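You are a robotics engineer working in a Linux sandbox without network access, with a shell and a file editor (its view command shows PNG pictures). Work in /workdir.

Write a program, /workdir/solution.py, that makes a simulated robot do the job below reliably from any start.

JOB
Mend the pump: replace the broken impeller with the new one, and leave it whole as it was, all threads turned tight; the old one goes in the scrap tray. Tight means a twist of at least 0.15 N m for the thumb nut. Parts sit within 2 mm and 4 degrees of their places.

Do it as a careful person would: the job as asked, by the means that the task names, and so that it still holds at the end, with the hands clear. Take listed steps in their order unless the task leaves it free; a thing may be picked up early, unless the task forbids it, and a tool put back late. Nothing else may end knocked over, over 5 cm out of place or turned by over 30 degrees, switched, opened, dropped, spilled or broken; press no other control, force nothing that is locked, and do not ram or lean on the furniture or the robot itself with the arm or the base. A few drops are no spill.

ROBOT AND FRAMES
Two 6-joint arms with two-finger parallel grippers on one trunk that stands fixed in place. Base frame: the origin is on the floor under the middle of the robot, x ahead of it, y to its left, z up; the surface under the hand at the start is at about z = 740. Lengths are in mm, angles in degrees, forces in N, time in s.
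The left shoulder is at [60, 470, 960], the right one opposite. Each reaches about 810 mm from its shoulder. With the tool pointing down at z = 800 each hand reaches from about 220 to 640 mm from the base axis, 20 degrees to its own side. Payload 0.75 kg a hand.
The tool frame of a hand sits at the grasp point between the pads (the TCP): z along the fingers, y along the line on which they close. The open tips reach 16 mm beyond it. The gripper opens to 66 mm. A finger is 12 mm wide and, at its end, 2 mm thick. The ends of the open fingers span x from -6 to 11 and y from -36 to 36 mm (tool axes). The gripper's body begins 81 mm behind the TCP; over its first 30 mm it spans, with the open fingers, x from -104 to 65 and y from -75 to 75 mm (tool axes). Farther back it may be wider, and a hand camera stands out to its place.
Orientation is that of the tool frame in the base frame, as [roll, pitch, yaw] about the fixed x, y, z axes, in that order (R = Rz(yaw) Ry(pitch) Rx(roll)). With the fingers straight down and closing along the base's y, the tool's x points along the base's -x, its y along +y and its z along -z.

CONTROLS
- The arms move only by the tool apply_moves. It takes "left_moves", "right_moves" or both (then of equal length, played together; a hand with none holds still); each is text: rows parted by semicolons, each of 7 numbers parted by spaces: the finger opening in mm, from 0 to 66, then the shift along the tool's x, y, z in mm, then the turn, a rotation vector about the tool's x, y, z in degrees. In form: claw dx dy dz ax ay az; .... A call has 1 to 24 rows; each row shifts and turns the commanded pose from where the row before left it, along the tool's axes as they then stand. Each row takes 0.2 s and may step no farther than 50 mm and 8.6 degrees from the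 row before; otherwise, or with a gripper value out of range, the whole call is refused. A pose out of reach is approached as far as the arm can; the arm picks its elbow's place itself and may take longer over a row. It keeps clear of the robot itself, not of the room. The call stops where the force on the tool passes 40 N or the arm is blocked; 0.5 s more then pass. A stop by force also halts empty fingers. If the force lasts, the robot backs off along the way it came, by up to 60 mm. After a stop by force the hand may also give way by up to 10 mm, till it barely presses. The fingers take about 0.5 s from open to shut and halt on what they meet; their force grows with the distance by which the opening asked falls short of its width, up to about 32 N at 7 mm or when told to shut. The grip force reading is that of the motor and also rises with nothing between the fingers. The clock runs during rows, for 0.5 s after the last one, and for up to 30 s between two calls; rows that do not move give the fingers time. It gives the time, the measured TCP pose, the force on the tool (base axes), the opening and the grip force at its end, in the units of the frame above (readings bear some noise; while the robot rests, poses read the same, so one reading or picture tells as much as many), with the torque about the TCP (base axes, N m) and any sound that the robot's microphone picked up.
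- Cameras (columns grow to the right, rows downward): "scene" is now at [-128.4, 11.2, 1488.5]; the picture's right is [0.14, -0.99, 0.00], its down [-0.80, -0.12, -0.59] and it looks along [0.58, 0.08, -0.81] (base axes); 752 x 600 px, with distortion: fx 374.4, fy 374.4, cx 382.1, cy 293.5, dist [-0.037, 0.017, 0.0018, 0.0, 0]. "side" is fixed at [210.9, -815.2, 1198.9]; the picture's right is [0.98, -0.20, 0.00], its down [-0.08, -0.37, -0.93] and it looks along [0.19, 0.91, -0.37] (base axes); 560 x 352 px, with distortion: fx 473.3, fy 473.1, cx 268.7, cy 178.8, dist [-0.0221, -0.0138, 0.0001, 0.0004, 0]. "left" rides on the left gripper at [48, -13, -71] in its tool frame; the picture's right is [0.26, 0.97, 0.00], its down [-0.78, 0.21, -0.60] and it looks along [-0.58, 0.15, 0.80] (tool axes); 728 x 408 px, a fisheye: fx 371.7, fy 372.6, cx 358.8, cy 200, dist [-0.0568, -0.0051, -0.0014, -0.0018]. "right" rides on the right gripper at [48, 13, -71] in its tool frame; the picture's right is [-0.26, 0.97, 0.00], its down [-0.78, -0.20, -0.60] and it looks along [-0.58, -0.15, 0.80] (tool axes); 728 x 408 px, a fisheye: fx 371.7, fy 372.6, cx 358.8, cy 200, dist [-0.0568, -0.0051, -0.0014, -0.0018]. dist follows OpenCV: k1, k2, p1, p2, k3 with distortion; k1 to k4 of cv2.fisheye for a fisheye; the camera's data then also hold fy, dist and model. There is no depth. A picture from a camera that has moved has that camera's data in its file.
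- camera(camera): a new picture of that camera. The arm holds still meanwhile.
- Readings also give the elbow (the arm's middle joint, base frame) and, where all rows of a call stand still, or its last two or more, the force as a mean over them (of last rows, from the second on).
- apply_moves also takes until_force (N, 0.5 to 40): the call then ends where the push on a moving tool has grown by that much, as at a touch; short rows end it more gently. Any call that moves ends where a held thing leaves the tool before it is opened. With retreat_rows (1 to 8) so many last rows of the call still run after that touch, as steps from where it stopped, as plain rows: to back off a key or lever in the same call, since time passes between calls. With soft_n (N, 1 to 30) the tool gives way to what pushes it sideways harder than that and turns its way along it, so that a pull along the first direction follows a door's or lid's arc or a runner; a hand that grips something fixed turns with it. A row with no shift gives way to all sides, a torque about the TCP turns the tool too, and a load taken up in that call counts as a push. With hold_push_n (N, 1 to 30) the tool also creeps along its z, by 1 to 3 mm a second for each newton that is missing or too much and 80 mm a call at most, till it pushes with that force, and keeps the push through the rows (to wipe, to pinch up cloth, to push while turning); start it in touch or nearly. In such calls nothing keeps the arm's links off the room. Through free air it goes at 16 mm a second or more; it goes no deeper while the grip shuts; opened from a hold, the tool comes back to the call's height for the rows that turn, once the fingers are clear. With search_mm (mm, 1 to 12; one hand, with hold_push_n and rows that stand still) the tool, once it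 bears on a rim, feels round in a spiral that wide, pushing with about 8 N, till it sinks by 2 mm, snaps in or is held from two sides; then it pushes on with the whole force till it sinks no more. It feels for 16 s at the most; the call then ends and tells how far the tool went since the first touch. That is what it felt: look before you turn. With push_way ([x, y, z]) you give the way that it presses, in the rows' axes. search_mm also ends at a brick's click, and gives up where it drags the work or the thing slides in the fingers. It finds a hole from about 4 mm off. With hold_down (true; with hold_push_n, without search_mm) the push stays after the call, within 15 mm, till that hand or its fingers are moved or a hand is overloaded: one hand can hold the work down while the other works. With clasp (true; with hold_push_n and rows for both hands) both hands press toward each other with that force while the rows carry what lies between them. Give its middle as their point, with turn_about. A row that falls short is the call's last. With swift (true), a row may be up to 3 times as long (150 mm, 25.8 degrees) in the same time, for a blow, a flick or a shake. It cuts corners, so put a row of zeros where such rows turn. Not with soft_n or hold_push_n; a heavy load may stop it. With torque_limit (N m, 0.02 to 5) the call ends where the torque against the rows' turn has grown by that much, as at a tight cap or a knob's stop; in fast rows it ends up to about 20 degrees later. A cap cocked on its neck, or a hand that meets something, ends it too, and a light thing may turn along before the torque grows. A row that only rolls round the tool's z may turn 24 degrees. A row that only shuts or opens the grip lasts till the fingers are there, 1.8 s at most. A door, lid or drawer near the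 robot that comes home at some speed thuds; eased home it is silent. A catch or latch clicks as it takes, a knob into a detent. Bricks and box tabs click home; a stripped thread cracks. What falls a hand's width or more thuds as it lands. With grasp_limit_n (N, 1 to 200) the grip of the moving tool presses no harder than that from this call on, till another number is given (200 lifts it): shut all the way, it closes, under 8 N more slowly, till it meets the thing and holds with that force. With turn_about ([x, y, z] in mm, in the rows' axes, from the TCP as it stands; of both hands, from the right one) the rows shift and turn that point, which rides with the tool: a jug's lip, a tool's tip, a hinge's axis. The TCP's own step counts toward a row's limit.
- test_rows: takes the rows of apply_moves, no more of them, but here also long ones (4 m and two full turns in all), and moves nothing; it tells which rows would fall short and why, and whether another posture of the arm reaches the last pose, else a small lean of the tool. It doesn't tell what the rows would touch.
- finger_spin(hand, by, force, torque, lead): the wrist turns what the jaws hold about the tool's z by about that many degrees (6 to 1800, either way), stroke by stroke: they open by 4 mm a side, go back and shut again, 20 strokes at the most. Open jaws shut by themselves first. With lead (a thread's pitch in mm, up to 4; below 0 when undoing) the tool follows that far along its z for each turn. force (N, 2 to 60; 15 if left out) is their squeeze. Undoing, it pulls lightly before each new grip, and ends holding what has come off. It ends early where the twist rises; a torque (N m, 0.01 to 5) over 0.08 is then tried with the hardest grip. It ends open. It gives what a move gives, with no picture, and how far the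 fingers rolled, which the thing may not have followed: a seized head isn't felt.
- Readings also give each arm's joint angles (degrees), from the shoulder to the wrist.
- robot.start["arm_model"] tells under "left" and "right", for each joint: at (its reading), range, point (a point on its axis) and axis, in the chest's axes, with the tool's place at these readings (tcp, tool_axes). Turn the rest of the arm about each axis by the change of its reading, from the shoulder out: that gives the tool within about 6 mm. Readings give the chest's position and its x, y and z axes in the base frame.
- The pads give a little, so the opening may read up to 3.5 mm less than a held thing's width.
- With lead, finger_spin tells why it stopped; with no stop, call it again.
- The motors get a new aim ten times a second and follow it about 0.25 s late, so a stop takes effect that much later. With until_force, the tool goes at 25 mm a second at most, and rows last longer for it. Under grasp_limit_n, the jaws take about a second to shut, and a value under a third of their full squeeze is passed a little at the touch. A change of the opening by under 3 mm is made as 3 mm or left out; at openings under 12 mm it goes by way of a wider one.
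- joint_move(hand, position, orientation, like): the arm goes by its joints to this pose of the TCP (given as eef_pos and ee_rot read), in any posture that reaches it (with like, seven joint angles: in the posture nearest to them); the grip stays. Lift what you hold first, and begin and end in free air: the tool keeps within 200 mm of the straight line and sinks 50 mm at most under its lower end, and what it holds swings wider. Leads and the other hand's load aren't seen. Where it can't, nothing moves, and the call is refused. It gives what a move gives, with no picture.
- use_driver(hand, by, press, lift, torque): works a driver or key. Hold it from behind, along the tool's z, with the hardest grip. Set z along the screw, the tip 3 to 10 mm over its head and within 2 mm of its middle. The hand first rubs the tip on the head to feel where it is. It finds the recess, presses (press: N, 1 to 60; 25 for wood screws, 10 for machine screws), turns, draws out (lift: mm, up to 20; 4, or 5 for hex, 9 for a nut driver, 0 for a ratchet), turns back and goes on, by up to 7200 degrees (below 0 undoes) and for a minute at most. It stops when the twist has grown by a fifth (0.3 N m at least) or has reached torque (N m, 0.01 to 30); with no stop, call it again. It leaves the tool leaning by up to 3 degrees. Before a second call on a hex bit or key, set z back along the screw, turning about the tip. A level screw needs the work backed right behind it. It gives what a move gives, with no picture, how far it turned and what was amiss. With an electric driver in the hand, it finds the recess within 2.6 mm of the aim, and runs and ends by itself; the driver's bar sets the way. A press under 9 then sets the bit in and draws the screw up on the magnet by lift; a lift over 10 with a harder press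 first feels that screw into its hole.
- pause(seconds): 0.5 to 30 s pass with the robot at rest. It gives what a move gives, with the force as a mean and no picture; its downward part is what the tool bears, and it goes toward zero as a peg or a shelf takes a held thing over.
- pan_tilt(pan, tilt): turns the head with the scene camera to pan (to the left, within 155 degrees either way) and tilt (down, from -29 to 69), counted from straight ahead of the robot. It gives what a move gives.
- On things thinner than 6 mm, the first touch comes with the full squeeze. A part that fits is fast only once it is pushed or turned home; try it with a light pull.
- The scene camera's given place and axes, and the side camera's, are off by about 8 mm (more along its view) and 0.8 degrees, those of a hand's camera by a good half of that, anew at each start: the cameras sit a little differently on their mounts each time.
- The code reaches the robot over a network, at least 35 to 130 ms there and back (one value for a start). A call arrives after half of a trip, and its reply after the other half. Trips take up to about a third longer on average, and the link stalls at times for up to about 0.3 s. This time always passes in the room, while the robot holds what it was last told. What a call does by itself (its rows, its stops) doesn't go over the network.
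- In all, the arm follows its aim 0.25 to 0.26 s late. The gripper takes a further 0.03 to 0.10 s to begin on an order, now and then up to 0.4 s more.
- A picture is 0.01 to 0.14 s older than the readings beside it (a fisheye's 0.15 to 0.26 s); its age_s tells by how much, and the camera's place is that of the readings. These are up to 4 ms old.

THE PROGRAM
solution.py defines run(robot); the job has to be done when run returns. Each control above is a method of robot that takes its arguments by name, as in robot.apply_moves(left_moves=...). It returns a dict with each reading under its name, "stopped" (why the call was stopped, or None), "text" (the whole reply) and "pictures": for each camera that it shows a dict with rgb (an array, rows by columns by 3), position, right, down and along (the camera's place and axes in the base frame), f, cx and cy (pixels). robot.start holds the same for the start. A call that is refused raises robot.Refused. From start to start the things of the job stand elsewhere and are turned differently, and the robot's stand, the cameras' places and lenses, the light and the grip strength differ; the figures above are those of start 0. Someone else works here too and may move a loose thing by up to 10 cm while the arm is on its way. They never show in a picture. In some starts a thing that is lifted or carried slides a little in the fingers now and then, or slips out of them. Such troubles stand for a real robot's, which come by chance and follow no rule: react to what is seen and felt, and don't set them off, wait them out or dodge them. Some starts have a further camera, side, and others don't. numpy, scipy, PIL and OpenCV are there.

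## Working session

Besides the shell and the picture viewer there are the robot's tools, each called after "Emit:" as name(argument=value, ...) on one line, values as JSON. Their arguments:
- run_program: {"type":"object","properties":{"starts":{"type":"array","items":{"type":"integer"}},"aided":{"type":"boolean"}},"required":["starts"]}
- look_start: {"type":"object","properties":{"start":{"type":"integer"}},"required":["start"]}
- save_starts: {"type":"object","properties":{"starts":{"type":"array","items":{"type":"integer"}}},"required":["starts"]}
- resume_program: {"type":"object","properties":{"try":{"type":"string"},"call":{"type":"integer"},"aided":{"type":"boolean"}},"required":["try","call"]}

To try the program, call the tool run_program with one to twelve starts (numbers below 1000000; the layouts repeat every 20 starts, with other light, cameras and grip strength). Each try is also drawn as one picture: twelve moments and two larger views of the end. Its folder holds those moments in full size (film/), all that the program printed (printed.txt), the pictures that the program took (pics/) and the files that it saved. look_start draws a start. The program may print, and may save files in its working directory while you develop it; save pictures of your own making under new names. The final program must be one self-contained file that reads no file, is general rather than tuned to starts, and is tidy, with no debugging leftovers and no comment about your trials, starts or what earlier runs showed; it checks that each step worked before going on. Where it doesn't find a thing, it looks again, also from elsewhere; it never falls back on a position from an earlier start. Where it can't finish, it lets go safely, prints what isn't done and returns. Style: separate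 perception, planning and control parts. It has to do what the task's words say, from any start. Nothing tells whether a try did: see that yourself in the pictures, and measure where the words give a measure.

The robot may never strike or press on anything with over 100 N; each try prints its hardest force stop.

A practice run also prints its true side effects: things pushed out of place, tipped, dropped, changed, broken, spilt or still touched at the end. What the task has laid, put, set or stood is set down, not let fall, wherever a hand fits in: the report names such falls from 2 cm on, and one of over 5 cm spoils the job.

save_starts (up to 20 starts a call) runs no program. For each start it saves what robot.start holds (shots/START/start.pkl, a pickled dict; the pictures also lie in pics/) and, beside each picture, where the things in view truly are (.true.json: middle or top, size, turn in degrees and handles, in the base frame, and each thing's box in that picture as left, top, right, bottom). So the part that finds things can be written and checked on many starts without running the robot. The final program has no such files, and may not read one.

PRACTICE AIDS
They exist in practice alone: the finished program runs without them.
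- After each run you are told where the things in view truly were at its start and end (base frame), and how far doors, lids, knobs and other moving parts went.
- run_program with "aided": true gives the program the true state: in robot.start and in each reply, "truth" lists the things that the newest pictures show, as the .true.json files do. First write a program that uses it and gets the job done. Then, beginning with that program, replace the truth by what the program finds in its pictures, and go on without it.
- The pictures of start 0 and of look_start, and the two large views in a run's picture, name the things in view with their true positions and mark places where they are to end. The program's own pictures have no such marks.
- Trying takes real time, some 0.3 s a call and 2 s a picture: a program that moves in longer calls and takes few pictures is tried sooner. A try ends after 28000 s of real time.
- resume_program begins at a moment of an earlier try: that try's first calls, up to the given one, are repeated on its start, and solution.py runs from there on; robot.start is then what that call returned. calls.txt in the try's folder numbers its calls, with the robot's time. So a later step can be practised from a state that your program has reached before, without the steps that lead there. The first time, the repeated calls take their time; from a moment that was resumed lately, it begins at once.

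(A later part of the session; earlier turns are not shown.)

```bash
cd /workdir && cat src/30_vision.py
```

```text
# ======================================================================================================
# Perception: pictures, and fitting shapes to their edges
# ======================================================================================================


class View:
    """One picture with its lens and the camera's pose."""

    def __init__(self, picture):
        self.rgb = picture["rgb"]
        self.size = np.array(self.rgb.shape[1::-1])
        self.image = cv2.GaussianBlur(self.rgb.astype(np.float32), (0, 0), 0.7)
        axes = np.column_stack([picture["right"], picture["down"], picture["along"]])
        self.camera = pose(Rotation.from_matrix(axes).as_matrix(), picture["position"])
        self.focal = np.array([picture["f"], picture.get("fy", picture["f"])], float)
        self.centre = np.array([picture["cx"], picture["cy"]], float)
        self.fisheye = picture.get("model") == "fisheye"
        self.dist = np.array(picture.get("dist", np.zeros(5)), float)
        self.blind = np.zeros(self.rgb.shape[:2], np.uint8)
        if self.fisheye:
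            rows, columns = np.indices(self.blind.shape)
            self.blind[np.hypot(columns - self.centre[0], rows - self.centre[1]) > 0.94 * self.focal[0]] = 1

    def project(self, points):
        """Pixels of points that are given in the camera's frame."""
        k = self.dist
        if self.fisheye:
            radius = np.hypot(points[..., 0], points[..., 1]) + 1e-9
            angle = np.minimum(np.arctan2(radius, points[..., 2]), 1.5)
            a = angle * angle
            bent = angle * (1 + a * (k[0] + a * (k[1] + a * (k[2] + a * k[3]))))
            return points[..., :2] * (bent / radius)[..., None] * self.focal + self.centre
        depth = np.maximum(points[..., 2], 1e-3)
        x, y = points[..., 0] / depth, points[..., 1] / depth
        a = x * x + y * y
        gain = 1 + a * (k[0] + a * (k[1] + a * k[4]))
        bent = np.stack([x * gain + 2 * k[2] * x * y + k[3] * (a + 2 * x * x),
                         y * gain + k[2] * (a + 2 * y * y) + 2 * k[3] * x * y], -1)
        return bent * self.focal + self.centre

    def pixels(self, points):
        return self.project(carry(inv(self.camera), points))

    def on_level(self, pixels, z):
        """Where the rays of these pixels meet the level z."""
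        lens = np.array([[self.focal[0], 0, self.centre[0]], [0, self.focal[1], self.centre[1]], [0, 0, 1]])
        straighten = cv2.fisheye.undistortPoints if self.fisheye else cv2.undistortPoints
        flat = straighten(np.array(pixels, float).reshape(-1, 1, 2), lens, self.dist).reshape(-1, 2)
        rays = np.c_[flat, np.ones(len(flat))] @ self.camera[:3, :3].T
        return self.camera[:3, 3] + rays * ((z - self.camera[2, 3]) / rays[:, 2:])

    def sample(self, field, pixels):
        cells = np.clip(np.rint(pixels), 0, self.size - 1).astype(int)
        return field[cells[..., 1], cells[..., 0]]

    def shows(self, pixels):
        inside = ((pixels > 3) & (pixels < self.size - 4)).all(axis=-1)
        return inside & (self.sample(self.blind, pixels) == 0)

    def cover_up(self, hulls, margin=3):
        """Leaves out the part of the picture behind these convex bodies, given in the camera's frame."""
        covered = np.zeros_like(self.blind)
        for corners in hulls:
            cv2.fillConvexPoly(covered, cv2.convexHull(np.rint(self.project(web(corners, 5))).astype(np.int32)), 1)
        self.blind |= cv2.dilate(covered, np.ones((2 * margin + 1, 2 * margin + 1)))

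    def redness(self):
        red, others = self.image[..., 0], self.image[..., 1:].max(2)
        return (red - others) / (red + 20)

    def reddened(self):
        """The same view with only the outlines of red things left in it."""
        view = copy(self)
        view.image = np.repeat(400 * np.clip(self.redness(), 0.2, 0.4)[..., None], 3, axis=2)
        return view

    def outline(self, shape, frame):
        """The shape's edge points in sight, their pixels and their normals in the picture."""
        local = inv(self.camera) @ frame
        points, tangents = shape.edges(inv(local)[:3, 3])
        pixels = self.project(carry(local, points))
        along = self.project(carry(local, points + 0.1 * tangents)) - pixels
        along /= norm(along, axis=1)[:, None] + 1e-12
        return points, pixels, np.c_[along[:, 1], -along[:, 0]]

    def nearest_edges(self, pixels, normals, reach):
        """How far along each normal the likeliest edge lies, and whether there is one."""
        offsets = np.arange(-reach - 1, reach + 1.01, 0.5)
        across = pixels[:, None] + offsets[None, :, None] * normals[:, None]
        along = np.c_[-normals[:, 1], normals[:, 0]][:, None]
        profile = 0.0
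        for slide in (-1.5, 0.0, 1.5):
            at = (across + slide * along).astype(np.float32)
            profile += cv2.remap(self.image, at[..., 0], at[..., 1], cv2.INTER_LINEAR,
                                 borderMode=cv2.BORDER_REPLICATE) / 3
        slope = norm(profile[:, 2:] - profile[:, :-2], axis=2)
        offsets = offsets[1:-1]
        peak = np.zeros(slope.shape, bool)
        peak[:, 1:-1] = (slope[:, 1:-1] >= slope[:, :-2]) & (slope[:, 1:-1] > slope[:, 2:])
        merit = np.sqrt(slope) * peak * np.exp(-0.5 * (offsets / (0.7 * reach)) ** 2)
        best, each = np.clip(merit.argmax(1), 1, len(offsets) - 2), np.arange(len(pixels))
        before, top, after = slope[each, best - 1], slope[each, best], slope[each, best + 1]
        distance = offsets[best] + 0.25 * np.clip((before - after) / (before - 2 * top + after - 1e-6), -1, 1)
        return distance, (merit.max(1) > 0) & (top > 4.0)

    def slopes(self):
        """The strength and direction of the edge at each pixel."""
        dx, dy = cv2.Sobel(self.image, -1, 1, 0) / 8, cv2.Sobel(self.image, -1, 0, 1) / 8
        channel = (dx ** 2 + dy ** 2).argmax(2)[..., None]
        dx, dy = np.take_along_axis(dx, channel, 2)[..., 0], np.take_along_axis(dy, channel, 2)[..., 0]
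        return np.hypot(dx, dy), np.arctan2(dy, dx)

    def edge_fields(self, blurs):
        """For each blur, how much of an edge there is near each pixel in each of eight directions."""
        strength, direction = self.slopes()
        strength = strength / (strength + 5) * (self.blind == 0)
        maps = [(strength * np.cos(direction - k * np.pi / 8) ** 12).astype(np.float32) for k in range(8)]
        for blur in blurs:
            fields = np.stack([cv2.GaussianBlur(cv2.dilate(m, np.ones((blur, blur))), (0, 0), blur / 2) for m in maps])
            fields[:, self.blind > 0] = fields[:, [0, -1], :] = fields[:, :, [0, -1]] = 1.3 * fields.mean()
            yield fields

    def agreement(self, fields, points, normals):
        """How well each set of points (in the camera's frame) lies on edges with these normals."""
        bins = np.rint(np.arctan2(normals[:, 1], normals[:, 0]) / np.pi * 8).astype(int) % 8
        cells = np.clip(np.rint(self.project(points)), 0, self.size - 1).astype(int)
        return fields[bins, cells[..., 1], cells[..., 0]].mean(-1)


class Fit:
    """Where a shape was found, which share of its edge points agree, and how many of them were in sight."""

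    def __init__(self, frame, share=0.0, count=0, spread=None):
        self.frame, self.share, self.count = frame, share, count
        self.spread = np.eye(6) * 1e6 if spread is None else spread

    def good(self, share=0.5, count=40):
        return self.share >= share and self.count >= count


def refine(view, shape, frame, doubt, expected=None, reaches=(6, 4, 3, 2, 2)):
    """Draws the shape onto the edges near it. Doubt is the covariance of a step from the expected pose."""
    expected = frame if expected is None else expected
    stiffness = inv(doubt)
    fit = Fit(frame)
    for reach in reaches:
        points, pixels, normals = view.outline(shape, frame)
        seen = view.shows(pixels)
        if seen.sum() < 12:
            return Fit(frame)
        points, pixels, normals = points[seen], pixels[seen], normals[seen]
        distance, found = view.nearest_edges(pixels, normals, reach)
        local = inv(view.camera) @ frame
        slopes = np.stack([((view.project(carry(local @ step(0.01 * axis), points)) - pixels) * normals).sum(1)
                           for axis in np.eye(6)], 1) / 0.01
        strayed = step_of(inv(expected) @ frame)
        change = np.zeros(6)
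        for _ in range(5):
            weights = 0.5 * found / (1 + ((distance - slopes @ change) / (reach / 3)) ** 2) ** 2
            system = (slopes.T * weights) @ slopes + stiffness
            change = np.linalg.solve(system, (slopes.T * weights) @ distance - stiffness @ strayed)
        frame = frame @ step(change)
        fit = Fit(frame, np.mean(found & (np.abs(distance - slopes @ change) < 0.9)), len(points), inv(system))
    return fit


def search(view, shape, frame, doubt, samples=1000):
    """The pose, within the doubt, at which the shape lies best on the picture's edges."""
    points, _, normals = view.outline(shape, frame)
    if len(points) < 12:
        return frame
    stride = max(1, len(points) // 250)
    points, normals = points[::stride], normals[::stride]
    local, random = inv(view.camera) @ frame, np.random.default_rng(0)
    middle, spread = np.zeros(6), doubt
    for fields in view.edge_fields((11, 9, 7, 5, 3, 3)):
        steps = random.multivariate_normal(middle, spread, samples)
        steps[0] = middle
        moved = points @ turn(steps[:, 3:]).transpose(0, 2, 1) + steps[:, None, :3]
        best = steps[np.argsort(-view.agreement(fields, carry(local, moved), normals))[:samples // 40]]
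        middle, spread = best.mean(0), 1.5 * np.cov(best.T) + 1e-4 * doubt
    return frame @ step(best[0])


def hunt(view, shape, around, radius, yaws=(0,), keep=6, rest=np.eye(4)):
    """Fits of the shape on the level of a pose, within the radius of it and turned by one of the yaws; best first.

    The rest is the shape's pose over its spot on that level.
    """
    pitch = 2.0 * norm(around[:3, 3] - view.camera[:3, 3]) / view.focal[0]
    pitch, fields = max(pitch, radius / 45), next(view.edge_fields((3 + 2 * int(radius / 45 / pitch),)))
    fields -= 0.7 * fields.mean(0)
    line = np.arange(-radius, radius + pitch / 2, pitch)
    grid = np.stack(np.meshgrid(line, line, [0.0]), -1).reshape(-1, 3)
    grid = grid[norm(grid, axis=1) <= radius]
    tiles, trials = np.rint(grid / (20 * pitch)), []
    for tile in np.unique(tiles, axis=0):
        offsets = grid[(tiles == tile).all(1)]
        middle = offsets.mean(0)
        for yaw in yaws:
            frame = pose(about_z(yaw) @ around[:3, :3], around[:3, 3] + middle) @ rest
            points, _, normals = view.outline(shape, frame)
            stride = len(points) // 130 + 1
            moved = carry(frame, points[::stride]) + (offsets - middle)[:, None]
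            scores = view.agreement(fields, carry(inv(view.camera), moved), normals[::stride])
            trials.append((scores.max(), shift(*offsets[scores.argmax()] - middle) @ frame))
    trials.sort(key=lambda trial: -trial[0])
    doubt = passed_on(doubt_of(2 * pitch, pitch, 0.7, 4), np.eye(4), rest)
    fits = [refine(view, shape, frame, doubt, reaches=(4, 3, 2, 2)) for _, frame in trials[:keep]]
    return sorted(fits, key=lambda fit: -fit.share)


def doubt_of(sideways, height, tilt, yaw):
    return np.diag(np.square([sideways, sideways, height, tilt, tilt, yaw], dtype=float))


def passed_on(doubt, source, frame):
    """What the doubt about a step of the source means for a thing at the frame that rides on it."""
    local = inv(source) @ frame
    slopes = np.stack([step_of(inv(local) @ step(0.01 * axis) @ local) for axis in np.eye(6)], 1) / 0.01
    return slopes @ doubt @ slopes.T


def locate(view, shape, frame, doubt, enough=0.55):
    """Fits the shape where it is expected, and searches round about if that does not convince."""
    fit = refine(view, shape, frame, doubt)
    if fit.share < enough:
        other = refine(view, shape, search(view, shape, frame, doubt), doubt, frame)
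        if other.share > fit.share:
            fit = other
    return fit


def find_fingers(view, tool, gap):
    """The tool's pose in the picture, from the outlines of the dark fingers."""
    shape = finger_shape(gap)
    points, pixels, normals = view.outline(shape, tool)
    local = inv(view.camera) @ tool
    middles = view.project(carry(local, np.outer(np.sign(points[:, 1]), (0, gap / 2 + 3, 0)) + (4, 0, 0)))
    outward = normals * np.sign(((pixels - middles) * normals).sum(1))[:, None]
    light = cv2.GaussianBlur(np.log(view.image.mean(2) + 10), (0, 0), 1.5)
    across, along = np.arange(-12, 12.1, 0.75), np.arange(-16, 16.1, 2.0)
    shifts = np.stack(np.meshgrid(across, across, along), -1).reshape(-1, 3)
    tried = view.project(carry(local, points)[None] + shifts[:, None])
    contrast = view.sample(light, tried + 2 * outward) - view.sample(light, tried - 2 * outward)
    best = shifts[np.clip(contrast, -0.5, 0.7).mean(1).argmax()]
    return refine(view, shape, view.camera @ shift(*best) @ local, doubt_of(10, 10, 0.3, 0.3), tool)
```

```bash
cd /workdir && cat src/35_scene.py src/37_sight.py
```

```text
# ======================================================================================================
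# Perception: the table as the head's camera shows it
# ======================================================================================================

GRID = np.stack(np.meshgrid(np.arange(180.0, 801, 3), np.arange(-600.0, 601, 3), [TABLE], indexing="ij"), -1)[:, :, 0]


def newest(found, known):
    return known if found is None else found


class Scene:
    """Finds things on the table, to within a centimetre or two. The slip corrects the camera's given place."""

    def __init__(self, picture, slip):
        self.view = View(picture)
        self.view.camera = shift(*slip) @ self.view.camera
        self.ground = self.view.pixels(GRID)
        middle = self.view.sample(self.view.image, self.ground[40:120, 100:300]).reshape(-1, 3)
        greyest = middle[np.argsort(np.ptp(middle, axis=1) / (middle.mean(1) + 1))[:len(middle) // 2]]
        cast = np.median(greyest / (greyest.mean(1)[:, None] + 1), axis=0)
        hue, saturation, value = cv2.split(cv2.cvtColor((self.view.image / cast).astype(np.float32), cv2.COLOR_RGB2HSV))
        self.red = (np.abs(wrap(hue)) < 14) & (saturation > 0.33) & (value > 45)
        self.brown = (np.abs(hue - 30) < 14) & (saturation > 0.25) & (value > 45)

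    def patches(self, colour, level, least, most):
        """The middles of the patches of a colour that lie over the table, by their area in square mm."""
        count, labels = cv2.connectedComponents(cv2.morphologyEx(colour.astype(np.uint8), cv2.MORPH_OPEN, np.ones((3, 3))))
        points = GRID + (0, 0, level)
        pixels = self.view.pixels(points)
        labels = self.view.sample(labels, pixels) * self.view.shows(pixels)
        areas = 9 * np.bincount(labels.ravel(), minlength=count)
        return [points[labels == k].mean(0) * (1, 1, 0) + TABLE * UP
                for k in np.argsort(-areas) if k and least < areas[k] < most]

    def best(self, shape, middles, radius, yaws, share):
        fits = [hunt(self.view, shape, shift(*middle), radius, yaws)[0] for middle in middles]
        fits = [fit for fit in fits if fit.good(share, 20)]
        return standing(max(fits, key=lambda fit: fit.share).frame, middles[0][2]) if fits else None

    def tray(self):
        return self.best(TRAY, self.patches(self.red, 18, 5000, 35000)[:2], 45, range(-180, 0, 5), 0.45)

    def board(self):
        return self.best(BOARD, self.patches(self.brown, 6, 15000, 90000)[:3], 70, range(-180, 0, 3), 0.45)

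    def nuts(self, level):
        return self.patches(self.red, level + 28, 150, 2200)

    def closed_pump(self, shape):
        middles = [sum(three) / 3 - sum(STUDS) / 3 for three in combinations(self.nuts(NUT_SEAT), 3)
                   if all(abs(norm(a - b) - 90) < 17 for a, b in combinations(three, 2))]
        return self.best(shape, middles[:5], 20, range(0, 360, 5), 0.4)

    def candidates(self, part, around):
        """Likely places of a part that was last known at a pose, best first."""
        if part.shape is NUT:
            frames = sorted((shift(*middle) for middle in self.nuts(0)), key=partial(apart, around))
            return [frame for frame in frames if apart(frame, around) < 250]
        yaws = np.arange(0, part.period, 10 if part.period > 90 else 30) if part.period else (0,)
        return [fit.frame for fit in hunt(self.view, part.shape, around, 175, yaws)]

    def room(self):
        """For each point of the grid, how far it is to the nearest edge in the picture."""
        strength = self.view.slopes()[0] / (self.view.image.mean(2) + 20)
        busy = self.view.sample(cv2.dilate(strength, np.ones((2, 2))), self.ground) > 0.055
        _, labels, sizes, _ = cv2.connectedComponentsWithStats(np.uint8(busy | ~self.view.shows(self.ground)))
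        free = (labels == 0) | (sizes[labels, cv2.CC_STAT_AREA] < 25)
        return 3 * cv2.distanceTransform(np.uint8(free), cv2.DIST_L2, 5)


# ======================================================================================================
# Perception: the parts as a hand's camera shows them
# ======================================================================================================


def see_pump(view, shape, expected):
    """Fits the pump near its expected place, and failing that, farther round about."""
    near = passed_on(doubt_of(2, 2, 1, 1), view.camera, expected) + doubt_of(1.5, 1, 0.1, 1.5)
    fit = locate(view, shape, expected, near)
    for radius in (35, 120):
        if fit.share < 0.45:
            guess = hunt(view, shape, expected, radius, range(-radius // 3, radius // 3 + 1, 6))[0].frame
            wide = passed_on(doubt_of(5, 5, 2.5, 2.5), view.camera, guess) + doubt_of(4, 2, 0.1, 3)
            fit = max(fit, locate(view, shape, guess, wide, 0.65), key=lambda fit: fit.share * fit.good(0))
    return fit


def see_standing(view, part, expected, radius):
    """Fits a part that stands as expected, within the radius of that place."""
    doubt = part.doubt(3, 1.5, 0.7, 4)
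    fit = refine(view, part.shape, expected, doubt)
    if fit.share < 0.65 or radius > 10:
        for guess in hunt(view, part.shape, expected, radius, part.yaws, 4)[:2]:
            fit = max(fit, locate(view, part.shape, guess.frame, doubt, 0.65), key=lambda fit: fit.share * fit.good(0))
    return fit


def see_any_way(view, part, spot, radius):
    """Fits a part within the radius of a spot. A nut may have tipped over, and another part may lean on an edge."""
    if part.shape is NUT:
        rests = (np.eye(4), (0,)), (ON_SIDE, range(0, 360, 10)), (ON_HEAD, (0,))
        guesses = [(guess, passed_on(doubt_of(3, 1.5, 1, 5), np.eye(4), rest))
                   for rest, yaws in rests for guess in hunt(view.reddened(), NUT, spot, radius, yaws, 8, rest)[:2]]
    else:
        guesses = [(guess, doubt) for guess in hunt(view, part.shape, spot, radius, part.yaws, 8)[:2]
                   for doubt in (doubt_of(3, 1.5, 1, 5), doubt_of(4, 4, 12, 12))]
    fits = [locate(view, part.shape, guess.frame, doubt, 0.65) for guess, doubt in guesses]
    return [fit for fit in fits if fit.good(0.62)]


def has_colour(view, part, fit):
    """Whether the fit of a nut lies on something red. The other parts are told by their edges alone."""
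    pixels = view.pixels(carry(fit.frame, np.outer(range(4, 34, 4), UP)))
    return part.shape is not NUT or np.mean(view.shows(pixels) & (view.sample(view.redness(), pixels) > 0.27)) > 0.6


def see_loose(view, bench, part, expected, radius):
    """The best fit of a part that rests within the radius of its expected place, or None."""
    def believed(fit):
        return fit.good() and has_colour(view, part, fit) and not bench.taken(fit.frame, part)

    first = see_standing(view, part, expected, radius)
    to_beat = first.share + 0.1 if believed(first) else 0
    spots = bench.spots_near(carry(expected, part.height / 2 * UP), radius) if to_beat < 0.8 else ()
    fits = [fit for spot in spots for fit in see_any_way(view, part, spot, radius + 10) if fit.share > to_beat]
    return max(filter(believed, fits + [first]), key=lambda fit: fit.share, default=None)


def see_seated(view, part, shape, seat):
    """Fits a part on its studs or shaft, where it may stand somewhat higher or lower than expected."""
    doubt = part.doubt(0.7, 1.5, 0.5, 2)
    fits = [refine(view, shape, raised(seat, part.rise + by), doubt) for by in (0, -1.5, 1.5, 3)]
    if max(fit.share for fit in fits) < 0.55:
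        fits.append(locate(view, shape, raised(seat, 3), part.doubt(1.5, 4, 1, 4)))
    return max(fits, key=lambda fit: fit.share)


def see_held(view, part, tool):
    """Fits a part between the fingers, where it may have slid or swung along the pads."""
    expected = tool @ part.held
    for play in (1, 3):
        slides = np.diag(np.square([1.5 * play, 0.7, 1.5 * play, 1.2, 3 * play, 0.01]))
        doubt = passed_on(slides, tool @ shift(*PINCH), expected) + part.doubt(0.1, 0.1, 0.1, 2 * play)
        fit = locate(view, part.shape, expected, doubt, 0.7)
        if fit.good():
            break
    return fit


class Calibration:
    """A Kalman filter over the joint offsets of both arms and the pump's place, fed by sightings of the pump."""

    def __init__(self, arms):
        self.arms = arms
        self.doubt = np.diag(np.square([1, 1, 1, 2.5, 2.5, 2.5] * 2 + [12, 12, 5]))

    def forget_pump(self):
        self.doubt[12:, 12:] += np.diag(np.square([40, 40, 15]))

    def learn(self, arm, view, fit, pump):
        """Corrects the arms, the view and the fit, and gives the pump's new place."""
        first = 6 * self.arms.index(arm)
        slots = np.r_[first:first + 6, 12:15]
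        local, joints, middle = inv(view.camera) @ fit.frame, arm.joints, shift(0, 0, 100)

        def mismatch(state):
            seen = forward(joints + state[:6], arm.shoulder) @ arm.mount @ local
            return step_of(inv(upright(state[6], state[7], TABLE, state[8]) @ middle) @ seen @ middle)

        self.doubt += np.diag(np.square([0.03] * 12 + [0.5, 0.5, 0.3]))
        prior = np.r_[self.arms[0].offsets, self.arms[1].offsets, pump[:2, 3], bearing(pump[:, 0])]
        state = prior.copy()
        for attempt in range(4):
            error = mismatch(state[slots])
            slopes = np.zeros((6, 15))
            slopes[:, slots] = np.stack([mismatch(state[slots] + 0.01 * axis) - error for axis in np.eye(9)], 1) / 0.01
            weights = inv(slopes @ self.doubt @ slopes.T + doubt_of(1.0, 1.0, 0.35, 0.3) + fit.spread)
            if attempt == 0 and error @ weights @ error > 30:
                self.forget_pump()
                continue
            gain = self.doubt @ slopes.T @ weights
            state = prior - gain @ (error + slopes @ (prior - state))
        self.doubt -= gain @ slopes @ self.doubt
        self.arms[0].offsets, self.arms[1].offsets = state[:6], state[6:12]
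        view.camera = arm.tool @ arm.mount
        fit.frame = view.camera @ local
        return upright(state[12], state[13], TABLE, state[14])
```

```bash
cd /workdir && cat src/40_plan.py
```

```text
# ======================================================================================================
# Planning: what lies where, how to hold a part, and where to lay it aside
# ======================================================================================================

PINCH = np.array([1.0, 0.0, 10.0])
STEADY_STRETCH, EASY_STRETCH, FULL_STRETCH = 570.0, 580.0, 590.0
STROKE_OPENING = 33.0
RELAY_COST = 10.0
TRUNK = 185.0
BACK_LEAN = -30.0


class Part:
    """A loose part: how it is gripped, where it belongs on the pump, and where it is.

    Pinch is the height of the grip over its foot, and the slants are the hand's headings at which the fingers fit.
    At the height of the mouth the foot meets its stud or shaft, and at that of the rest it comes to lie by itself.
    It looks the same after a turn by the period (0: by any angle).
    """

    def __init__(self, name, shape, seat, *, pinch, width, opening, squeeze, radius, mouth, rest, period, slants=None):
        self.name, self.shape, self.seat = name, shape, seat
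        self.pinch, self.width, self.opening, self.squeeze, self.slants = pinch, width, opening, squeeze, slants
        self.radius, self.mouth, self.rest, self.period = radius, mouth, rest, period
        self.height = max(solid[4] for solid in shape.solids)
        self.hover = resting(seat, mouth + 5)
        self.mounted, self.lost = True, False
        self.frame = None
        self.arm = self.held = None
        self.undone = 0.0

    def fills(self, gap):
        return abs(gap - self.width) < 3.5

    def grip_point(self, frame):
        """Where the fingers meet the part. On its head it is taken higher up, so that they clear the table."""
        return carry(frame, (self.pinch - 5 * (tilt_of(frame) > 135)) * UP)

    @property
    def loose(self):
        return not self.mounted and self.arm is None and self.frame is not None

    @property
    def fallen(self):
        """Whether it is a nut that lies on its side or head, or is held as such a one was found."""
        return self.shape is NUT and (abs(lean_of(self)) > 38 if self.arm else self.loose and tilt_of(self.frame) > 45)

    @property
    def slid(self):
        """Whether it has slid far down between the fingers."""
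        return self.pinch - carry(inv(self.held), PINCH)[2] < -4.5

    @property
    def rise(self):
        """How far a nut stands above its seat, going by the turns that it was given."""
        return np.clip(self.undone, 0, THREAD) * LEAD / 360

    @property
    def yaws(self):
        return np.arange(0, self.period, 12) if self.period else (0,)

    def doubt(self, sideways, height, tilt, yaw):
        return doubt_of(sideways, height, tilt, yaw if self.period else 0.01)


class Bench:
    """What is known of the things on the table."""

    def __init__(self):
        self.nuts = [Part("thumb nut", NUT, shift(*stud + NUT_SEAT * UP), pinch=31.5, width=23.0, opening=36,
                          squeeze=24, radius=12, mouth=88, rest=78, period=0) for stud in STUDS]
        self.cover = Part("cover", COVER, shift(0, 0, FLANGE), pinch=47, width=33.5, opening=54, squeeze=200,
                          radius=66, mouth=88, rest=FLANGE, period=360)
        impeller = partial(Part, seat=shift(0, 0, IMPELLER_SEAT), squeeze=200, radius=24, mouth=84, rest=72.5)
        self.old = impeller("broken impeller", OLD_IMPELLER, pinch=21, width=12.5, opening=30, period=360,
                            slants=[slant for slant in range(0, 360, 15) if slant % 90])
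        self.new = impeller("new impeller", NEW_IMPELLER, pinch=10, width=45, opening=58, period=90,
                            slants=range(0, 360, 90))
        self.new.mounted = False
        self.parts = self.nuts + [self.cover, self.old, self.new]
        self.pump = self.board = self.tray = self.room = None

    def load_of(self, arm):
        return next((part for part in self.parts if part.arm is arm), None)

    def pump_shape(self, unsure=None, without=False):
        """The pump as it now looks. An unsure nut only hides things; on request the part is left out."""
        shape = BASE if self.cover.mounted else MOTOR
        for part in self.nuts + [self.cover] if self.cover.mounted else (self.old, self.new):
            if part.mounted and not (without and part is unsure):
                shape = shape.plus(part.shape, part.seat, edges=part is not unsure or part not in self.nuts)
            elif part in self.nuts and not part.mounted:
                shape = shape.plus(STUD, part.seat)
        return shape

    def taken(self, frame, part):
        """Whether another part of this kind is known to be at this place."""
        alike = [other for other in self.parts if other is not part and other.radius == part.radius]
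        return any((other.mounted or other.loose) and apart(frame, self.place_of(other)) < 15 for other in alike)

    def note_mounted(self, part, frame):
        """Notes that the part has come to rest on its studs or shaft."""
        if part in (self.old, self.new):
            part.seat = upright(0, 0, IMPELLER_SEAT, bearing((inv(self.pump) @ frame)[:, 0]))
        part.mounted, part.undone = True, THREAD * (part in self.nuts)

    def obstacles(self, but):
        shape = Shape().plus(MOTOR, self.pump, edges=False)
        for part in self.parts:
            if part is not but and (part.mounted or part.loose):
                shape = shape.plus(part.shape, self.place_of(part), edges=False)
        return shape

    def place_of(self, part):
        return self.pump @ part.seat if part.mounted else part.frame

    def top(self):
        """The height of the tallest thing on the table. A part that was lost counts as being where it was lost."""
        pump = TABLE + (FLANGE + self.cover.height if self.cover.mounted else IMPELLER_SEAT + self.old.height)
        return max([pump] + [part.frame[2, 3] + part.height for part in self.parts if part.loose])

    def level(self, point):
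        """The height of the surface at this point."""
        surfaces = (self.board, 105, 150, BOARD_FLOOR), (self.tray, 75, 60, TRAY_FLOOR), (self.pump, 75, 65, PLATE_TOP)
        return TABLE + max(z * (outside(frame, point, x, y) < 0) for frame, x, y, z in surfaces)

    def spot_at(self, point):
        return shift(point[0], point[1], self.level(point))

    def spots_near(self, point, radius):
        """The point, set on the level of each surface that lies within the radius of it."""
        levels = {self.level(point + polar(far, angle)) for far in (0, radius + 12) for angle in range(0, 360, 45)}
        return [shift(point[0], point[1], level) for level in levels]

    def margin(self, points):
        """How far the points lie within the open part of the table, which the board marks out."""
        x, y = carry(inv(self.board), points).T[:2]
        return np.min([100 + x, 600 - x, 160 + y, 175 - y], axis=0)

    def headroom(self, points):
        """How far the points stay above the tray's rim, the board's pegs and what stands round the open part."""
        on_board = carry(inv(self.board), points)[:, :2]
        rim = np.abs(outside(self.tray, points, 75, 60)) < 6
        pegs = np.min([norm(on_board - peg[:2], axis=1) for peg in BOARD_PEGS], axis=0) < 9
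        x, y = on_board.T
        heights = np.max([36 * (rim | pegs), 44 * (x < -150), 76 * (x > 620), 1.4 * (y - 180)], axis=0)
        return (points[:, 2] - TABLE - heights).min()

    def crowding(self, part, points, taken):
        """By how much the part, stood at each point, would lack room to its neighbours and to edges."""
        on_board = carry(inv(self.board), points)
        gaps = [np.abs(outside(self.board, points, 102, 147)) - 10, outside(self.tray, points, 75, 60) - 12,
                outside(self.pump, points, 75, 65) - 6, self.margin(points)]
        gaps += [norm((on_board - peg)[:, :2], axis=1) - 13 for peg in BOARD_PEGS]
        for other, frame in [(other, other.frame) for other in self.parts if other.loose and other is not part] + taken:
            elbow_room = 12 if self.cover in (part, other) else 34
            gaps.append(norm(points[:, :2] - frame[:2, 3], axis=1) - other.radius - elbow_room)
        return np.maximum(0, part.radius - np.min(gaps, axis=0))


def outside(frame, points, half_x, half_y):
    """How far the points lie outside an oblong; inside it, the value is negative."""
    return (np.abs(carry(inv(frame), points)[..., :2]) - (half_x, half_y)).max(-1)


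def grasp(point, heading, lean):
    return pose(tool_axes(heading, lean), point) @ shift(*-PINCH)


def stretch(arm, tool):
    return norm(carry(tool, (0, 0, -HAND)) - arm.shoulder)


def lean_for(arm, point, heading, reach):
    """The least lean of the hand that brings the point within reach."""
    leans = np.radians(np.arange(46))[:, None]
    wrists = point + (HAND + PINCH[2]) * (np.cos(leans) * UP - np.sin(leans) * polar(1, heading))
    reached = norm(wrists - arm.shoulder, axis=1) <= reach
    return float(reached.argmax()) if reached.any() else 90.0


def within_reach(arm, tool):
    """The pose, leaned farther if the arm would be overstretched."""
    across = polar(1, bearing(tool[:3, 3] - arm.shoulder) - 90)
    for lean in range(40):
        leaned = pose(turn(lean * across) @ tool[:3, :3], tool[:3, 3])
        if stretch(arm, leaned) <= FULL_STRETCH:
            break
    return leaned


def lean_of(part):
    """By how much the hand leans forward while the part in it is upright."""
    return np.degrees(np.arctan2(-part.held[0, 2], -part.held[2, 2]))


def hand_for(part, frame, heading=None):
    """The hand's pose that brings the held part to the frame; with a heading, the part is turned to suit it."""
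    if heading is not None:
        frame = frame @ pose(about_z(heading - heading_of(frame @ inv(part.held))))
    return frame @ inv(part.held)


def viewpoint(arm, point, depth, swing=0.0):
    """A pose from which the hand's camera has the point in clear view, about this far beyond the fingers."""
    heading = bearing(point - arm.shoulder) + swing
    for lean in range(0, 40, 2):
        tool = pose(tool_axes(heading, lean), point) @ shift(0.36 * (depth - 60), 0, -depth)
        if stretch(arm, tool) <= STEADY_STRETCH:
            break
    return tool


def hand_points(gap, fineness=7):
    """Points on the outside of the fingers, the gripper's body and its camera."""
    body = [(x, y, -81) for x in np.linspace(-104, 65, 9) for y in np.linspace(-75, 75, 8)]
    camera = [(x, y, -54) for x in (45, 68) for y in np.linspace(-38, 38, 6)]
    return np.vstack([web(hull, fineness) for hull in finger_hulls(gap)] + [body, np.add(body, (0, 0, -30)), camera])


def awkwardness(bench, arm, tool, hand, obstacles):
    """How near a pose of the hand, given by points on its outside, comes to the joints' limits and to obstacles."""
    joints, outline = backward(tool, arm.shoulder), carry(tool, hand)
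    clearance = min(obstacles.clearance(outline), norm(outline[:, :2], axis=1).min() - TRUNK)
    strain = max(0, abs(joints[3]) - 65) + max(0, 20 - joints[4]) + max(0, abs(joints[5]) - 130)
    return strain + 0.5 * max(0, 12 - clearance) + 4 * max(0, 3 - clearance) + max(0, -bench.headroom(outline))


class Hold:
    """A way for an arm to hold a part: the hand's heading and lean, and how awkward that is."""

    def __init__(self, arm, heading, lean, cost):
        self.arm, self.heading, self.lean, self.cost = arm, heading, lean, cost

    def tool(self, part, frame):
        """The hand's pose on the part. A flat grip is made with the middle of the pads, a round one near the axis."""
        return grasp(part.grip_point(frame), self.heading, self.lean) @ shift(-2 * bool(part.slants), 0, 0)


def possible_holds(bench, arm, part, frame, least_lean=0.0, headings=None, rise=0.0, reach=EASY_STRETCH):
    """For each heading, the hold of the part at the frame that also allows lifting it by the rise."""
    point = part.grip_point(frame)
    azimuth = bearing(point - arm.shoulder)
    obstacles, hand = bench.obstacles(part), hand_points(part.opening)
    for heading in azimuth + np.arange(-90, 91, 10) if headings is None else headings:
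        lean = max(least_lean, lean_for(arm, point + rise * UP, heading, reach))
        tool = grasp(point, heading, lean)
        cost = lean + 0.02 * abs(wrap(heading - azimuth)) + awkwardness(bench, arm, tool, hand, obstacles)
        yield Hold(arm, heading, lean, cost)


def plan_hold(*where, **how):
    return min(possible_holds(*where, **how), key=lambda hold: hold.cost)


def plan_transfer(bench, arm, part, source, goal):
    """The hold in which to take the part, so that the same grip can bring it to the goal."""
    yaw = bearing(source[:, 0])
    if part is bench.cover and goal[2, 3] > TABLE + FLANGE:
        holds = []
        for offset in range(0, 360, 15):
            there = plan_hold(bench, arm, part, goal, headings=[bearing(goal[:, 0]) + offset])
            holds.append(plan_hold(bench, arm, part, source, there.lean, [yaw + offset]))
            holds[-1].cost += there.cost - there.lean
        return min(holds, key=lambda hold: hold.cost)
    there = plan_hold(bench, arm, part, goal)
    hold = plan_hold(bench, arm, part, source, there.lean, yaw + np.array(part.slants) if part.slants else None, 20)
    hold.cost += plan_hold(bench, arm, part, goal, hold.lean).cost - hold.lean
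    return hold


def rate_spots(bench, part, arms, lean, taken=()):
    """Points all over the table, and how poor a place each is to stand the part for these arms at this lean."""
    points = GRID[::2, ::2].reshape(-1, 3)
    from_pump = norm(points - bench.pump[:3, 3], axis=1)
    costs = 3 * bench.crowding(part, points, list(taken)) + 0.005 * from_pump
    costs += 0.5 * np.maximum(0, (150 if part in bench.nuts else 115) - from_pump)
    costs += 14 * np.maximum(0, 1 - bench.room[::2, ::2].ravel() / (part.radius + 12)) ** 2
    costs += 0.6 * np.maximum(0, TRUNK + 105 - norm(points[:, :2], axis=1))
    farthest = EASY_STRETCH - 6 + HAND * np.sin(np.radians(lean))
    for arm in arms:
        radius = norm(points[:, :2] - arm.shoulder[:2], axis=1)
        costs += np.maximum(0, radius - farthest) + 0.2 * np.maximum(0, 280 + 9 * lean - radius)
    return points, costs


def plan_spot(bench, *what, **how):
    """The best free place to stand a part, and how poor a place it is."""
    points, costs = rate_spots(bench, *what, **how)
    return bench.spot_at(points[costs.argmin()]), costs.min()


def hand_at(bench, part, goal):
    """The hand's pose that brings the held part to the goal. Only the cover has to be turned right on the pump."""
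    if part is bench.cover and goal[2, 3] > TABLE + FLANGE:
        return hand_for(part, goal)
    holds = possible_holds(bench, part.arm, part, goal, lean_of(part))
    return hand_for(part, goal, min(holds, key=lambda hold: hold.cost + 4 * hold.lean).heading)


def plan_route(bench, arms, part, goal):
    """How to take the part for the goal, and a spot on which to take it anew if that is easier than going direct."""
    def easiest(start, end):
        return min((plan_transfer(bench, arm, part, start, end) for arm in arms), key=lambda hold: hold.cost)

    direct = easiest(bench.place_of(part), goal)
    routes = [(direct.cost, direct, None)]
    for lean in (0, 6, 12, 18, 24) if direct.cost > RELAY_COST else ():
        spot, poorness = plan_spot(bench, part, arms, lean)
        first, second = easiest(bench.place_of(part), spot), easiest(spot, goal)
        routes.append((max(second.cost + 0.25 * first.cost, 0.6 * first.cost) + poorness + 4, first, spot))
    return min(routes, key=lambda route: route[0])[1:]


def plan_removal(bench, arms, part):
    """The hold in which to take a nut or the cover off, and where to stand it. Nuts leave room for the cover."""
    taken = [] if part is bench.cover else [(bench.cover, plan_removal(bench, arms, bench.cover)[1])]
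    options = []
    for arm in arms:
        for least_lean in (0, 5, 10, 15):
            hold = plan_hold(bench, arm, part, bench.pump @ part.hover, least_lean)
            spot, poorness = plan_spot(bench, part, [arm], hold.lean, taken)
            options.append((hold.cost + poorness, hold, spot))
    return min(options, key=lambda option: option[0])[1:]


def leaned_holds(bench, arm, nut, point, headings, lean):
    """For each heading, the hold at this lean on a fallen nut whose knob is at the point."""
    obstacles, hand = bench.obstacles(nut), hand_points(nut.opening, 3)
    for heading in headings:
        tool = grasp(point, heading, lean)
        overreach = max(0, stretch(arm, raised(tool, 45)) - STEADY_STRETCH)
        yield Hold(arm, heading, lean, overreach + awkwardness(bench, arm, tool, hand, obstacles))


def plan_fallen_hold(bench, arms, nut):
    """The hold across the knob of a fallen nut: leaned back if there is room for that, and else from above."""
    point, knob = nut.grip_point(nut.frame), bearing(nut.frame[:, 2])
    headings = np.arange(0, 360, 15) if tilt_of(nut.frame) > 135 else np.array([knob])
    holds = [hold for arm in arms for hold in leaned_holds(bench, arm, nut, point, headings, BACK_LEAN)]
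    if min(hold.cost for hold in holds) > 10:
        holds = [hold for arm in arms for lean in (0, -12, 12, -24, 24)
                 for hold in leaned_holds(bench, arm, nut, point, np.r_[headings, headings + 180], lean)]
    return min(holds, key=lambda hold: hold.cost + 0.2 * abs(hold.lean))


def plan_righting(bench, nut):
    """How to leave a fallen nut that is held: upright if the hand can lean so far, else on its side, else on its head.

    A nut that is left lying is so placed that the hand has room to lean back when it takes it anew.
    """
    upright_lean = lean_of(nut)
    for tilt, tolerance, most in ((0, 8, 48), (81, 35, 42), (180, 90, 42)):
        needed = upright_lean - tilt * np.sign(upright_lean)
        lean = np.clip(needed, BACK_LEAN, most)
        if abs(needed - lean) < tolerance:
            break
    stances = [(180 * (upright_lean < 0), lean, 12), (0, BACK_LEAN, 12)] if tilt else [(0, lean, nut.pinch)]
    points, costs = rate_spots(bench, nut, [nut.arm], 0)
    options, headings = [], np.arange(0, 360, 20)
    for k in np.argsort(costs)[:1500:25]:
        spot = bench.spot_at(points[k])
        holds = [leaned_holds(bench, nut.arm, nut, carry(spot, z * UP), headings + about, by) for about, by, z in stances]
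        options += [(costs[k] + sum(hold.cost for hold in each), spot, each[0].heading) for each in zip(*holds)]
    _, spot, heading = min(options, key=lambda option: option[0])
    frame = grasp(spot[:3, 3], heading, lean) @ nut.held
    return raised(frame, spot[2, 3] - carry(frame, np.vstack(NUT.hulls()))[:, 2].min())


def plan_scrap_spot(bench, arms):
    """The middle of the tray, or a nearer place on its floor if that is a long reach."""
    points = [carry(bench.tray, (x, y, TRAY_FLOOR)) for x in (0, -30, 30) for y in (0, -15, 15)]
    return shift(*min(points, key=lambda point: max(560, min(norm((point - arm.shoulder)[:2]) for arm in arms))))


def in_tray(bench, frame):
    return outside(bench.tray, frame[:3, 3], 75, 60) < -10


def plan_sweep(bench, nut, arm, tool):
    """The angles of the last joint between which the fingers clear the pump and still sit well on the nut."""
    obstacles, hand = bench.obstacles(nut), hand_points(STROKE_OPENING)
    middle, margin = arm.joints_for(tool)[5], np.interp(stretch(arm, tool), (550, 570), (4, 5.5))
    ends = []
    for way in (-5, 5):
        roll = 0
        while abs(middle + roll + way) < 163:
            rolled = tool @ pose(about_z(roll + way))
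            if abs(roll) >= 20 and (obstacles.clearance(carry(rolled, hand)) < margin or abs(rolled[2, 1]) > 0.22):
                break
            roll += way
        ends.append(middle + roll)
    return ends
```

```bash
cd /workdir && cat src/50_arm.py src/70_job.py
```

```text
# ======================================================================================================
# Control: the arms
# ======================================================================================================


class Trouble(Exception):
    """A step did not work."""


class PumpGone(Trouble):
    """The pump has to be found anew."""


class Arm:
    """One arm. Its poses are true ones: the joint offsets learnt from the pictures are allowed for."""

    SIDE_RUN = np.array([3.0, 0, 0, 3.0, 0, 3.0])
    FRICTION = np.array([0.15, 0.65, 0.5, 0.2, 0.2, 0.3])
    DOWNWARD = np.array([-1.0, 1, 1, -1, -1, -1])
    TRIM = np.array([-0.05, -0.55, 0.0, -0.2, -0.2, -0.3])

    def __init__(self, robot, side):
        self.robot, self.side = robot, side
        start = robot.start
        self.shoulder = np.array(start["chest position"]) + start["arm_model"][side]["point"][1]
        self.home = pose(tool_axes(0), (330, 400 if side == "left" else -400, 1020))
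        self.offsets = np.array([0.0, -1.0, 1.5, 0.0, -1.5, 0.0])
        self.trim = self.TRIM.copy()
        self.take_readings(start)
        self.aim, self.wanted = self.read.copy(), self.joints
        self.claw = 66.0
        self.given_mount = inv(self.read) @ View(start["pictures"][side]).camera
        self.mount = self.given_mount

    def take_readings(self, reply):
        axes = Rotation.from_euler("xyz", reply[self.side + "_ee_rot"], degrees=True).as_matrix()
        self.read = pose(axes, reply[self.side + "_eef_pos"])
        self.gap = reply[self.side + "_finger_gap"]
        self.twist = axes[:, 2] @ reply[self.side + "_torque"]
        self.reply = reply

    @property
    def joints(self):
        return backward(self.read, self.shoulder)

    @property
    def tool(self):
        return forward(self.joints + self.offsets, self.shoulder)

    def joints_for(self, tool):
        return backward(tool, self.shoulder) - self.offsets

    def halted(self, expected=False):
        """Whether the last call ended early, which leaves the command where the arm is."""
        early = bool(self.reply["stopped"]) or "out of reach" in self.reply["text"]
        if early:
            self.aim, self.wanted = self.read.copy(), self.joints
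        if self.reply["stopped"] and not expected:
            raise Trouble(f"the {self.side} arm stopped: {self.reply['stopped']}")
        return early

    def play(self, rows, may_stop=False, **options):
        """Plays the rows and tells whether all of them ran."""
        for first in range(0, len(rows), 24):
            batch = np.round(rows[first:first + 24], 3)
            text = "; ".join(" ".join("%.3f" % value for value in row) for row in batch)
            self.take_readings(self.robot.apply_moves(**{self.side + "_moves": text}, **options))
            self.claw = batch[-1][0]
            if self.halted(may_stop):
                return False
            for row in batch:
                self.aim = self.aim @ step(row[1:])
        return True

    def steer(self, commands, **options):
        """Leads the commanded pose through these joint angles."""
        rows, at = [], self.aim
        for command in commands:
            whole = step_of(inv(at) @ forward(command, self.shoulder))
            count = int(max(1, np.ceil(norm(whole[:3]) / 49), np.ceil(norm(whole[3:]) / 8.5)))
            stations = [at @ step(whole * k / count) for k in range(count + 1)]
            rows += [(self.claw, *step_of(inv(a) @ b)) for a, b in zip(stations, stations[1:])]
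            at = stations[-1]
        return self.play(rows, **options)

    def jump(self, command):
        """Commands these joint angles outright, which also clears the drift that rows leave."""
        self.aim = forward(command, self.shoulder)
        self.take_readings(self.robot.joint_move(
            hand=self.side, position=self.aim[:3, 3].tolist(), like=list(self.reply[self.side + "_joint angles"]),
            orientation=Rotation.from_matrix(self.aim[:3, :3]).as_euler("xyz", degrees=True).tolist()))
        self.wanted = self.joints
        self.halted()

    def led(self, joints, way):
        """What to command so that joints that turn this way (-1 to 1) come to rest at these angles."""
        return joints + self.trim + (way - self.DOWNWARD) * self.FRICTION

    def move(self, *tools, pace=40.0, **options):
        """Goes straight from pose to pose, leading each joint by its friction."""
        commands = []
        for tool in tools:
            at = forward(self.wanted + self.offsets, self.shoulder)
            whole = step_of(inv(at) @ tool)
            count = int(max(1, np.ceil(norm(whole[:3]) / pace), np.ceil(norm(whole[3:]) / 8)))
            for k in range(1, count + 1):
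                before, self.wanted = self.wanted, self.joints_for(at @ step(whole * k / count))
                swing = (self.wanted - before) * count
                commands.append(self.led(self.wanted, np.clip(swing / (0.25, 0.25, 0.25, 2, 0.25, 1), -1, 1)))
        return self.steer(commands, **options)

    def sink(self, tool):
        """Goes on down to a pose below."""
        self.jump(self.joints_for(tool) + self.trim)

    def settle(self, tool, point=PINCH, within=1.0, height=22.0):
        """Comes down onto the pose till the given point of the hand rests on its goal.

        The joints stick and slip, so that small corrections fail; each attempt takes a whole new run-up.
        """
        for attempt in range(10):
            aside = self.joints_for(within_reach(self, raised(tool, height + 20))) + self.SIDE_RUN
            self.move(raised(tool, height), forward(aside + self.offsets, self.shoulder), pace=15)
            self.sink(raised(tool, height))
            self.sink(tool)
            miss = norm((carry(self.tool, point) - carry(tool, point)) * (1, 1, 0.4))
            if miss < within * (1 + 0.08 * attempt):
                return
            self.trim += (self.joints_for(tool) - self.joints) * np.clip(miss / 2, 0.4, 1.0)
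            self.trim = np.clip(self.trim, self.TRIM - 1.5, self.TRIM + 1.5)
        if miss > 2 + within:
            self.trim = self.TRIM.copy()
            raise Trouble(f"the {self.side} hand does not get to its place")

    def relax(self, share=1.0):
        """Takes the lead off the joints, so that they neither creep nor push."""
        self.wanted = self.joints
        self.steer([self.led(self.wanted, (1 - share) * self.DOWNWARD)])

    def press(self, force):
        """Presses straight down with this force and comes back. Gives what was heard."""
        command, down = backward(self.aim, self.shoulder), -2 * self.aim[2, :3]
        self.play([(self.claw, *down, 0, 0, 0)] * 24, may_stop=True, until_force=force)
        heard = self.reply.get("heard") or ""
        self.jump(command)
        return heard

    def grip(self, claw, **options):
        self.play([(claw, 0, 0, 0, 0, 0, 0)] * 2, **options)

    def roll(self, angle, claw, rate=23.9, lead=0.0, **options):
        """Sets the fingers, then rolls the hand, following a thread with this lead."""
        count = max(1, int(np.ceil(abs(angle) / rate)))
        rows = [(claw, 0, 0, 0, 0, 0, 0)] + [(claw, 0, 0, lead * angle / 360 / count, 0, 0, angle / count)] * count
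        self.play(rows, **options)
        self.wanted = self.joints

    def roll_to(self, angle, claw):
        self.roll(angle - backward(self.aim, self.shoulder)[5], claw)

    def rest(self):
        self.take_readings(self.robot.pause(seconds=0.5))

    def picture(self):
        self.rest()
        return View(self.robot.camera(camera=self.side)["pictures"][self.side])

    def look(self):
        view = self.picture()
        self.read = view.camera @ inv(self.given_mount)
        view.camera = self.tool @ self.mount
        view.cover_up([carry(inv(self.mount), hull) for hull in finger_hulls(self.gap)])
        return view

    def learn_mount(self):
        """Learns how the camera sits on the hand, and tells whether that worked."""
        view = self.picture()
        self.given_mount = inv(self.read) @ view.camera
        fit = find_fingers(view, self.read, self.gap)
        if fit.good(0.7, 80):
            self.mount = inv(fit.frame) @ view.camera
        return fit.good(0.7, 80)


# ======================================================================================================
# The job
# ======================================================================================================


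class Job(Hands):
    """The steps of the job. Each can be begun anew from whatever state a mishap has left."""

    def steps(self):
        bench = self.bench
        steps = [("find the things", self.prepare)]
        steps += [(f"take off thumb nut {k + 1}", partial(self.remove, nut)) for k, nut in enumerate(bench.nuts)]
        steps += [("take off the cover", partial(self.remove, bench.cover)),
                  ("put the broken impeller in the scrap tray", self.scrap),
                  ("press the new impeller on", partial(self.mount, bench.new)),
                  ("put the cover on", partial(self.mount, bench.cover))]
        steps += [(f"screw thumb nut {k + 1} tight", partial(self.mount, nut)) for k, nut in enumerate(bench.nuts)]
        return steps

    def prepare(self):
        self.survey()
        for arm in self.arms:
            self.calibrate(arm)
        self.align_head()

    def remove(self, part):
        """Takes a nut or the cover off the pump and stands it on a free spot."""
        bench = self.bench
        self.survey()
        if part.loose:
            if apart(part.frame, bench.pump) < 100:
                self.fetch(part, plan_spot(bench, part, self.arms, 0)[0])
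                self.put_aside(part, [part.arm])
            return
        for angle in THREAD + np.array([60, 600, 1300, 2400]):
            if part in bench.nuts and part.undone < angle:
                self.unscrew(part, angle)
            hold, spot = plan_removal(bench, self.arms, part)
            if self.take(part, hold):
                return self.set_down(part, spot)
        raise Trouble(f"the {part.name} does not come off")

    def scrap(self):
        bench, part = self.bench, self.bench.old
        self.survey()
        if not (part.loose and in_tray(bench, part.frame)):
            self.fetch(part, plan_scrap_spot(bench, self.arms))
            arm = part.arm
            self.travel(arm, within_reach(arm, viewpoint(arm, carry(bench.tray, 15 * UP), 150)))
            if not self.sight_tray(arm):
                self.survey()
            self.set_down(part, plan_scrap_spot(bench, [arm]))
        arm = self.nearest_arm(bench.tray)
        if not self.visit(arm, part, part.frame):
            self.search(part)
        self.travel(arm, viewpoint(arm, carry(bench.tray, 15 * UP), 150))
        self.sight_tray(arm)
        if not in_tray(bench, part.frame):
            raise Trouble("the broken impeller is not in the tray")

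    def mount(self, part):
        """Puts a part on the pump and makes it fast."""
        bench = self.bench
        if part is bench.cover and part.mounted and not self.sits_right(part):
            self.take(part, self.handiest(part))
        if not part.mounted:
            self.fetch(part, bench.pump @ part.hover)
            self.dock(part)
            bench.note_mounted(part, part.arm.tool @ part.held)
            self.let_go(part)
        if part in bench.nuts:
            self.screw_tight(part)
        elif part is bench.new:
            self.press_home(part)
        elif not self.sits_right(part):
            raise Trouble(f"the {part.name} does not sit right")

    def sits_right(self, part):
        hold = self.handiest(part)
        self.reach_over(part, hold)
        off = self.sight_mounted(hold.arm, part)[1]
        return norm(off[:3]) < 1.8 and norm(off[3:]) < 3

    def free_hands(self):
        """Draws the hands out of the work, sets down what they hold, and notes what has slipped out of them."""
        for arm in self.arms:
            arm.rest()
            part = self.bench.load_of(arm)
            if part and not part.fills(arm.gap):
                part.arm, part.frame, part.lost = None, arm.tool @ part.held, True
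            if not (part and part.arm):
                arm.grip(np.clip(arm.gap + 10, 30, 66))
            if apart(arm.tool, arm.home) > 40:
                arm.move(within_reach(arm, raised(arm.tool, 30)), pace=5)
            if part and part.arm:
                self.put_aside(part, [arm])

    def recover(self, trouble):
        """Empties the hands and finds what has gone astray."""
        self.free_hands()
        if isinstance(trouble, PumpGone):
            self.find_pump()
        for part in self.bench.parts:
            if part.lost:
                self.find_lost(part)

    def persist(self, action, remedy=None, attempts=7):
        """Does a step, beginning it anew after each mishap and its remedy. Tells whether it was done."""
        trouble = None
        for _ in range(attempts):
            try:
                if trouble and remedy:
                    remedy(trouble)
                action()
                return True
            except (Trouble, self.robot.Refused) as mishap:
                trouble = mishap
                print(f"Mishap: {mishap}.")
        return False

    def withdraw(self):
        self.free_hands()
        for arm in self.arms:
            self.go_home(arm)


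def run(robot):
    job = Job(robot)
    steps = job.steps()
    while steps and job.persist(steps[0][1], job.recover):
        print(f"Done: {steps.pop(0)[0]}.")
    job.persist(job.withdraw)
    if steps:
        print("Not done: " + "; ".join(name for name, _ in steps) + ".")
```

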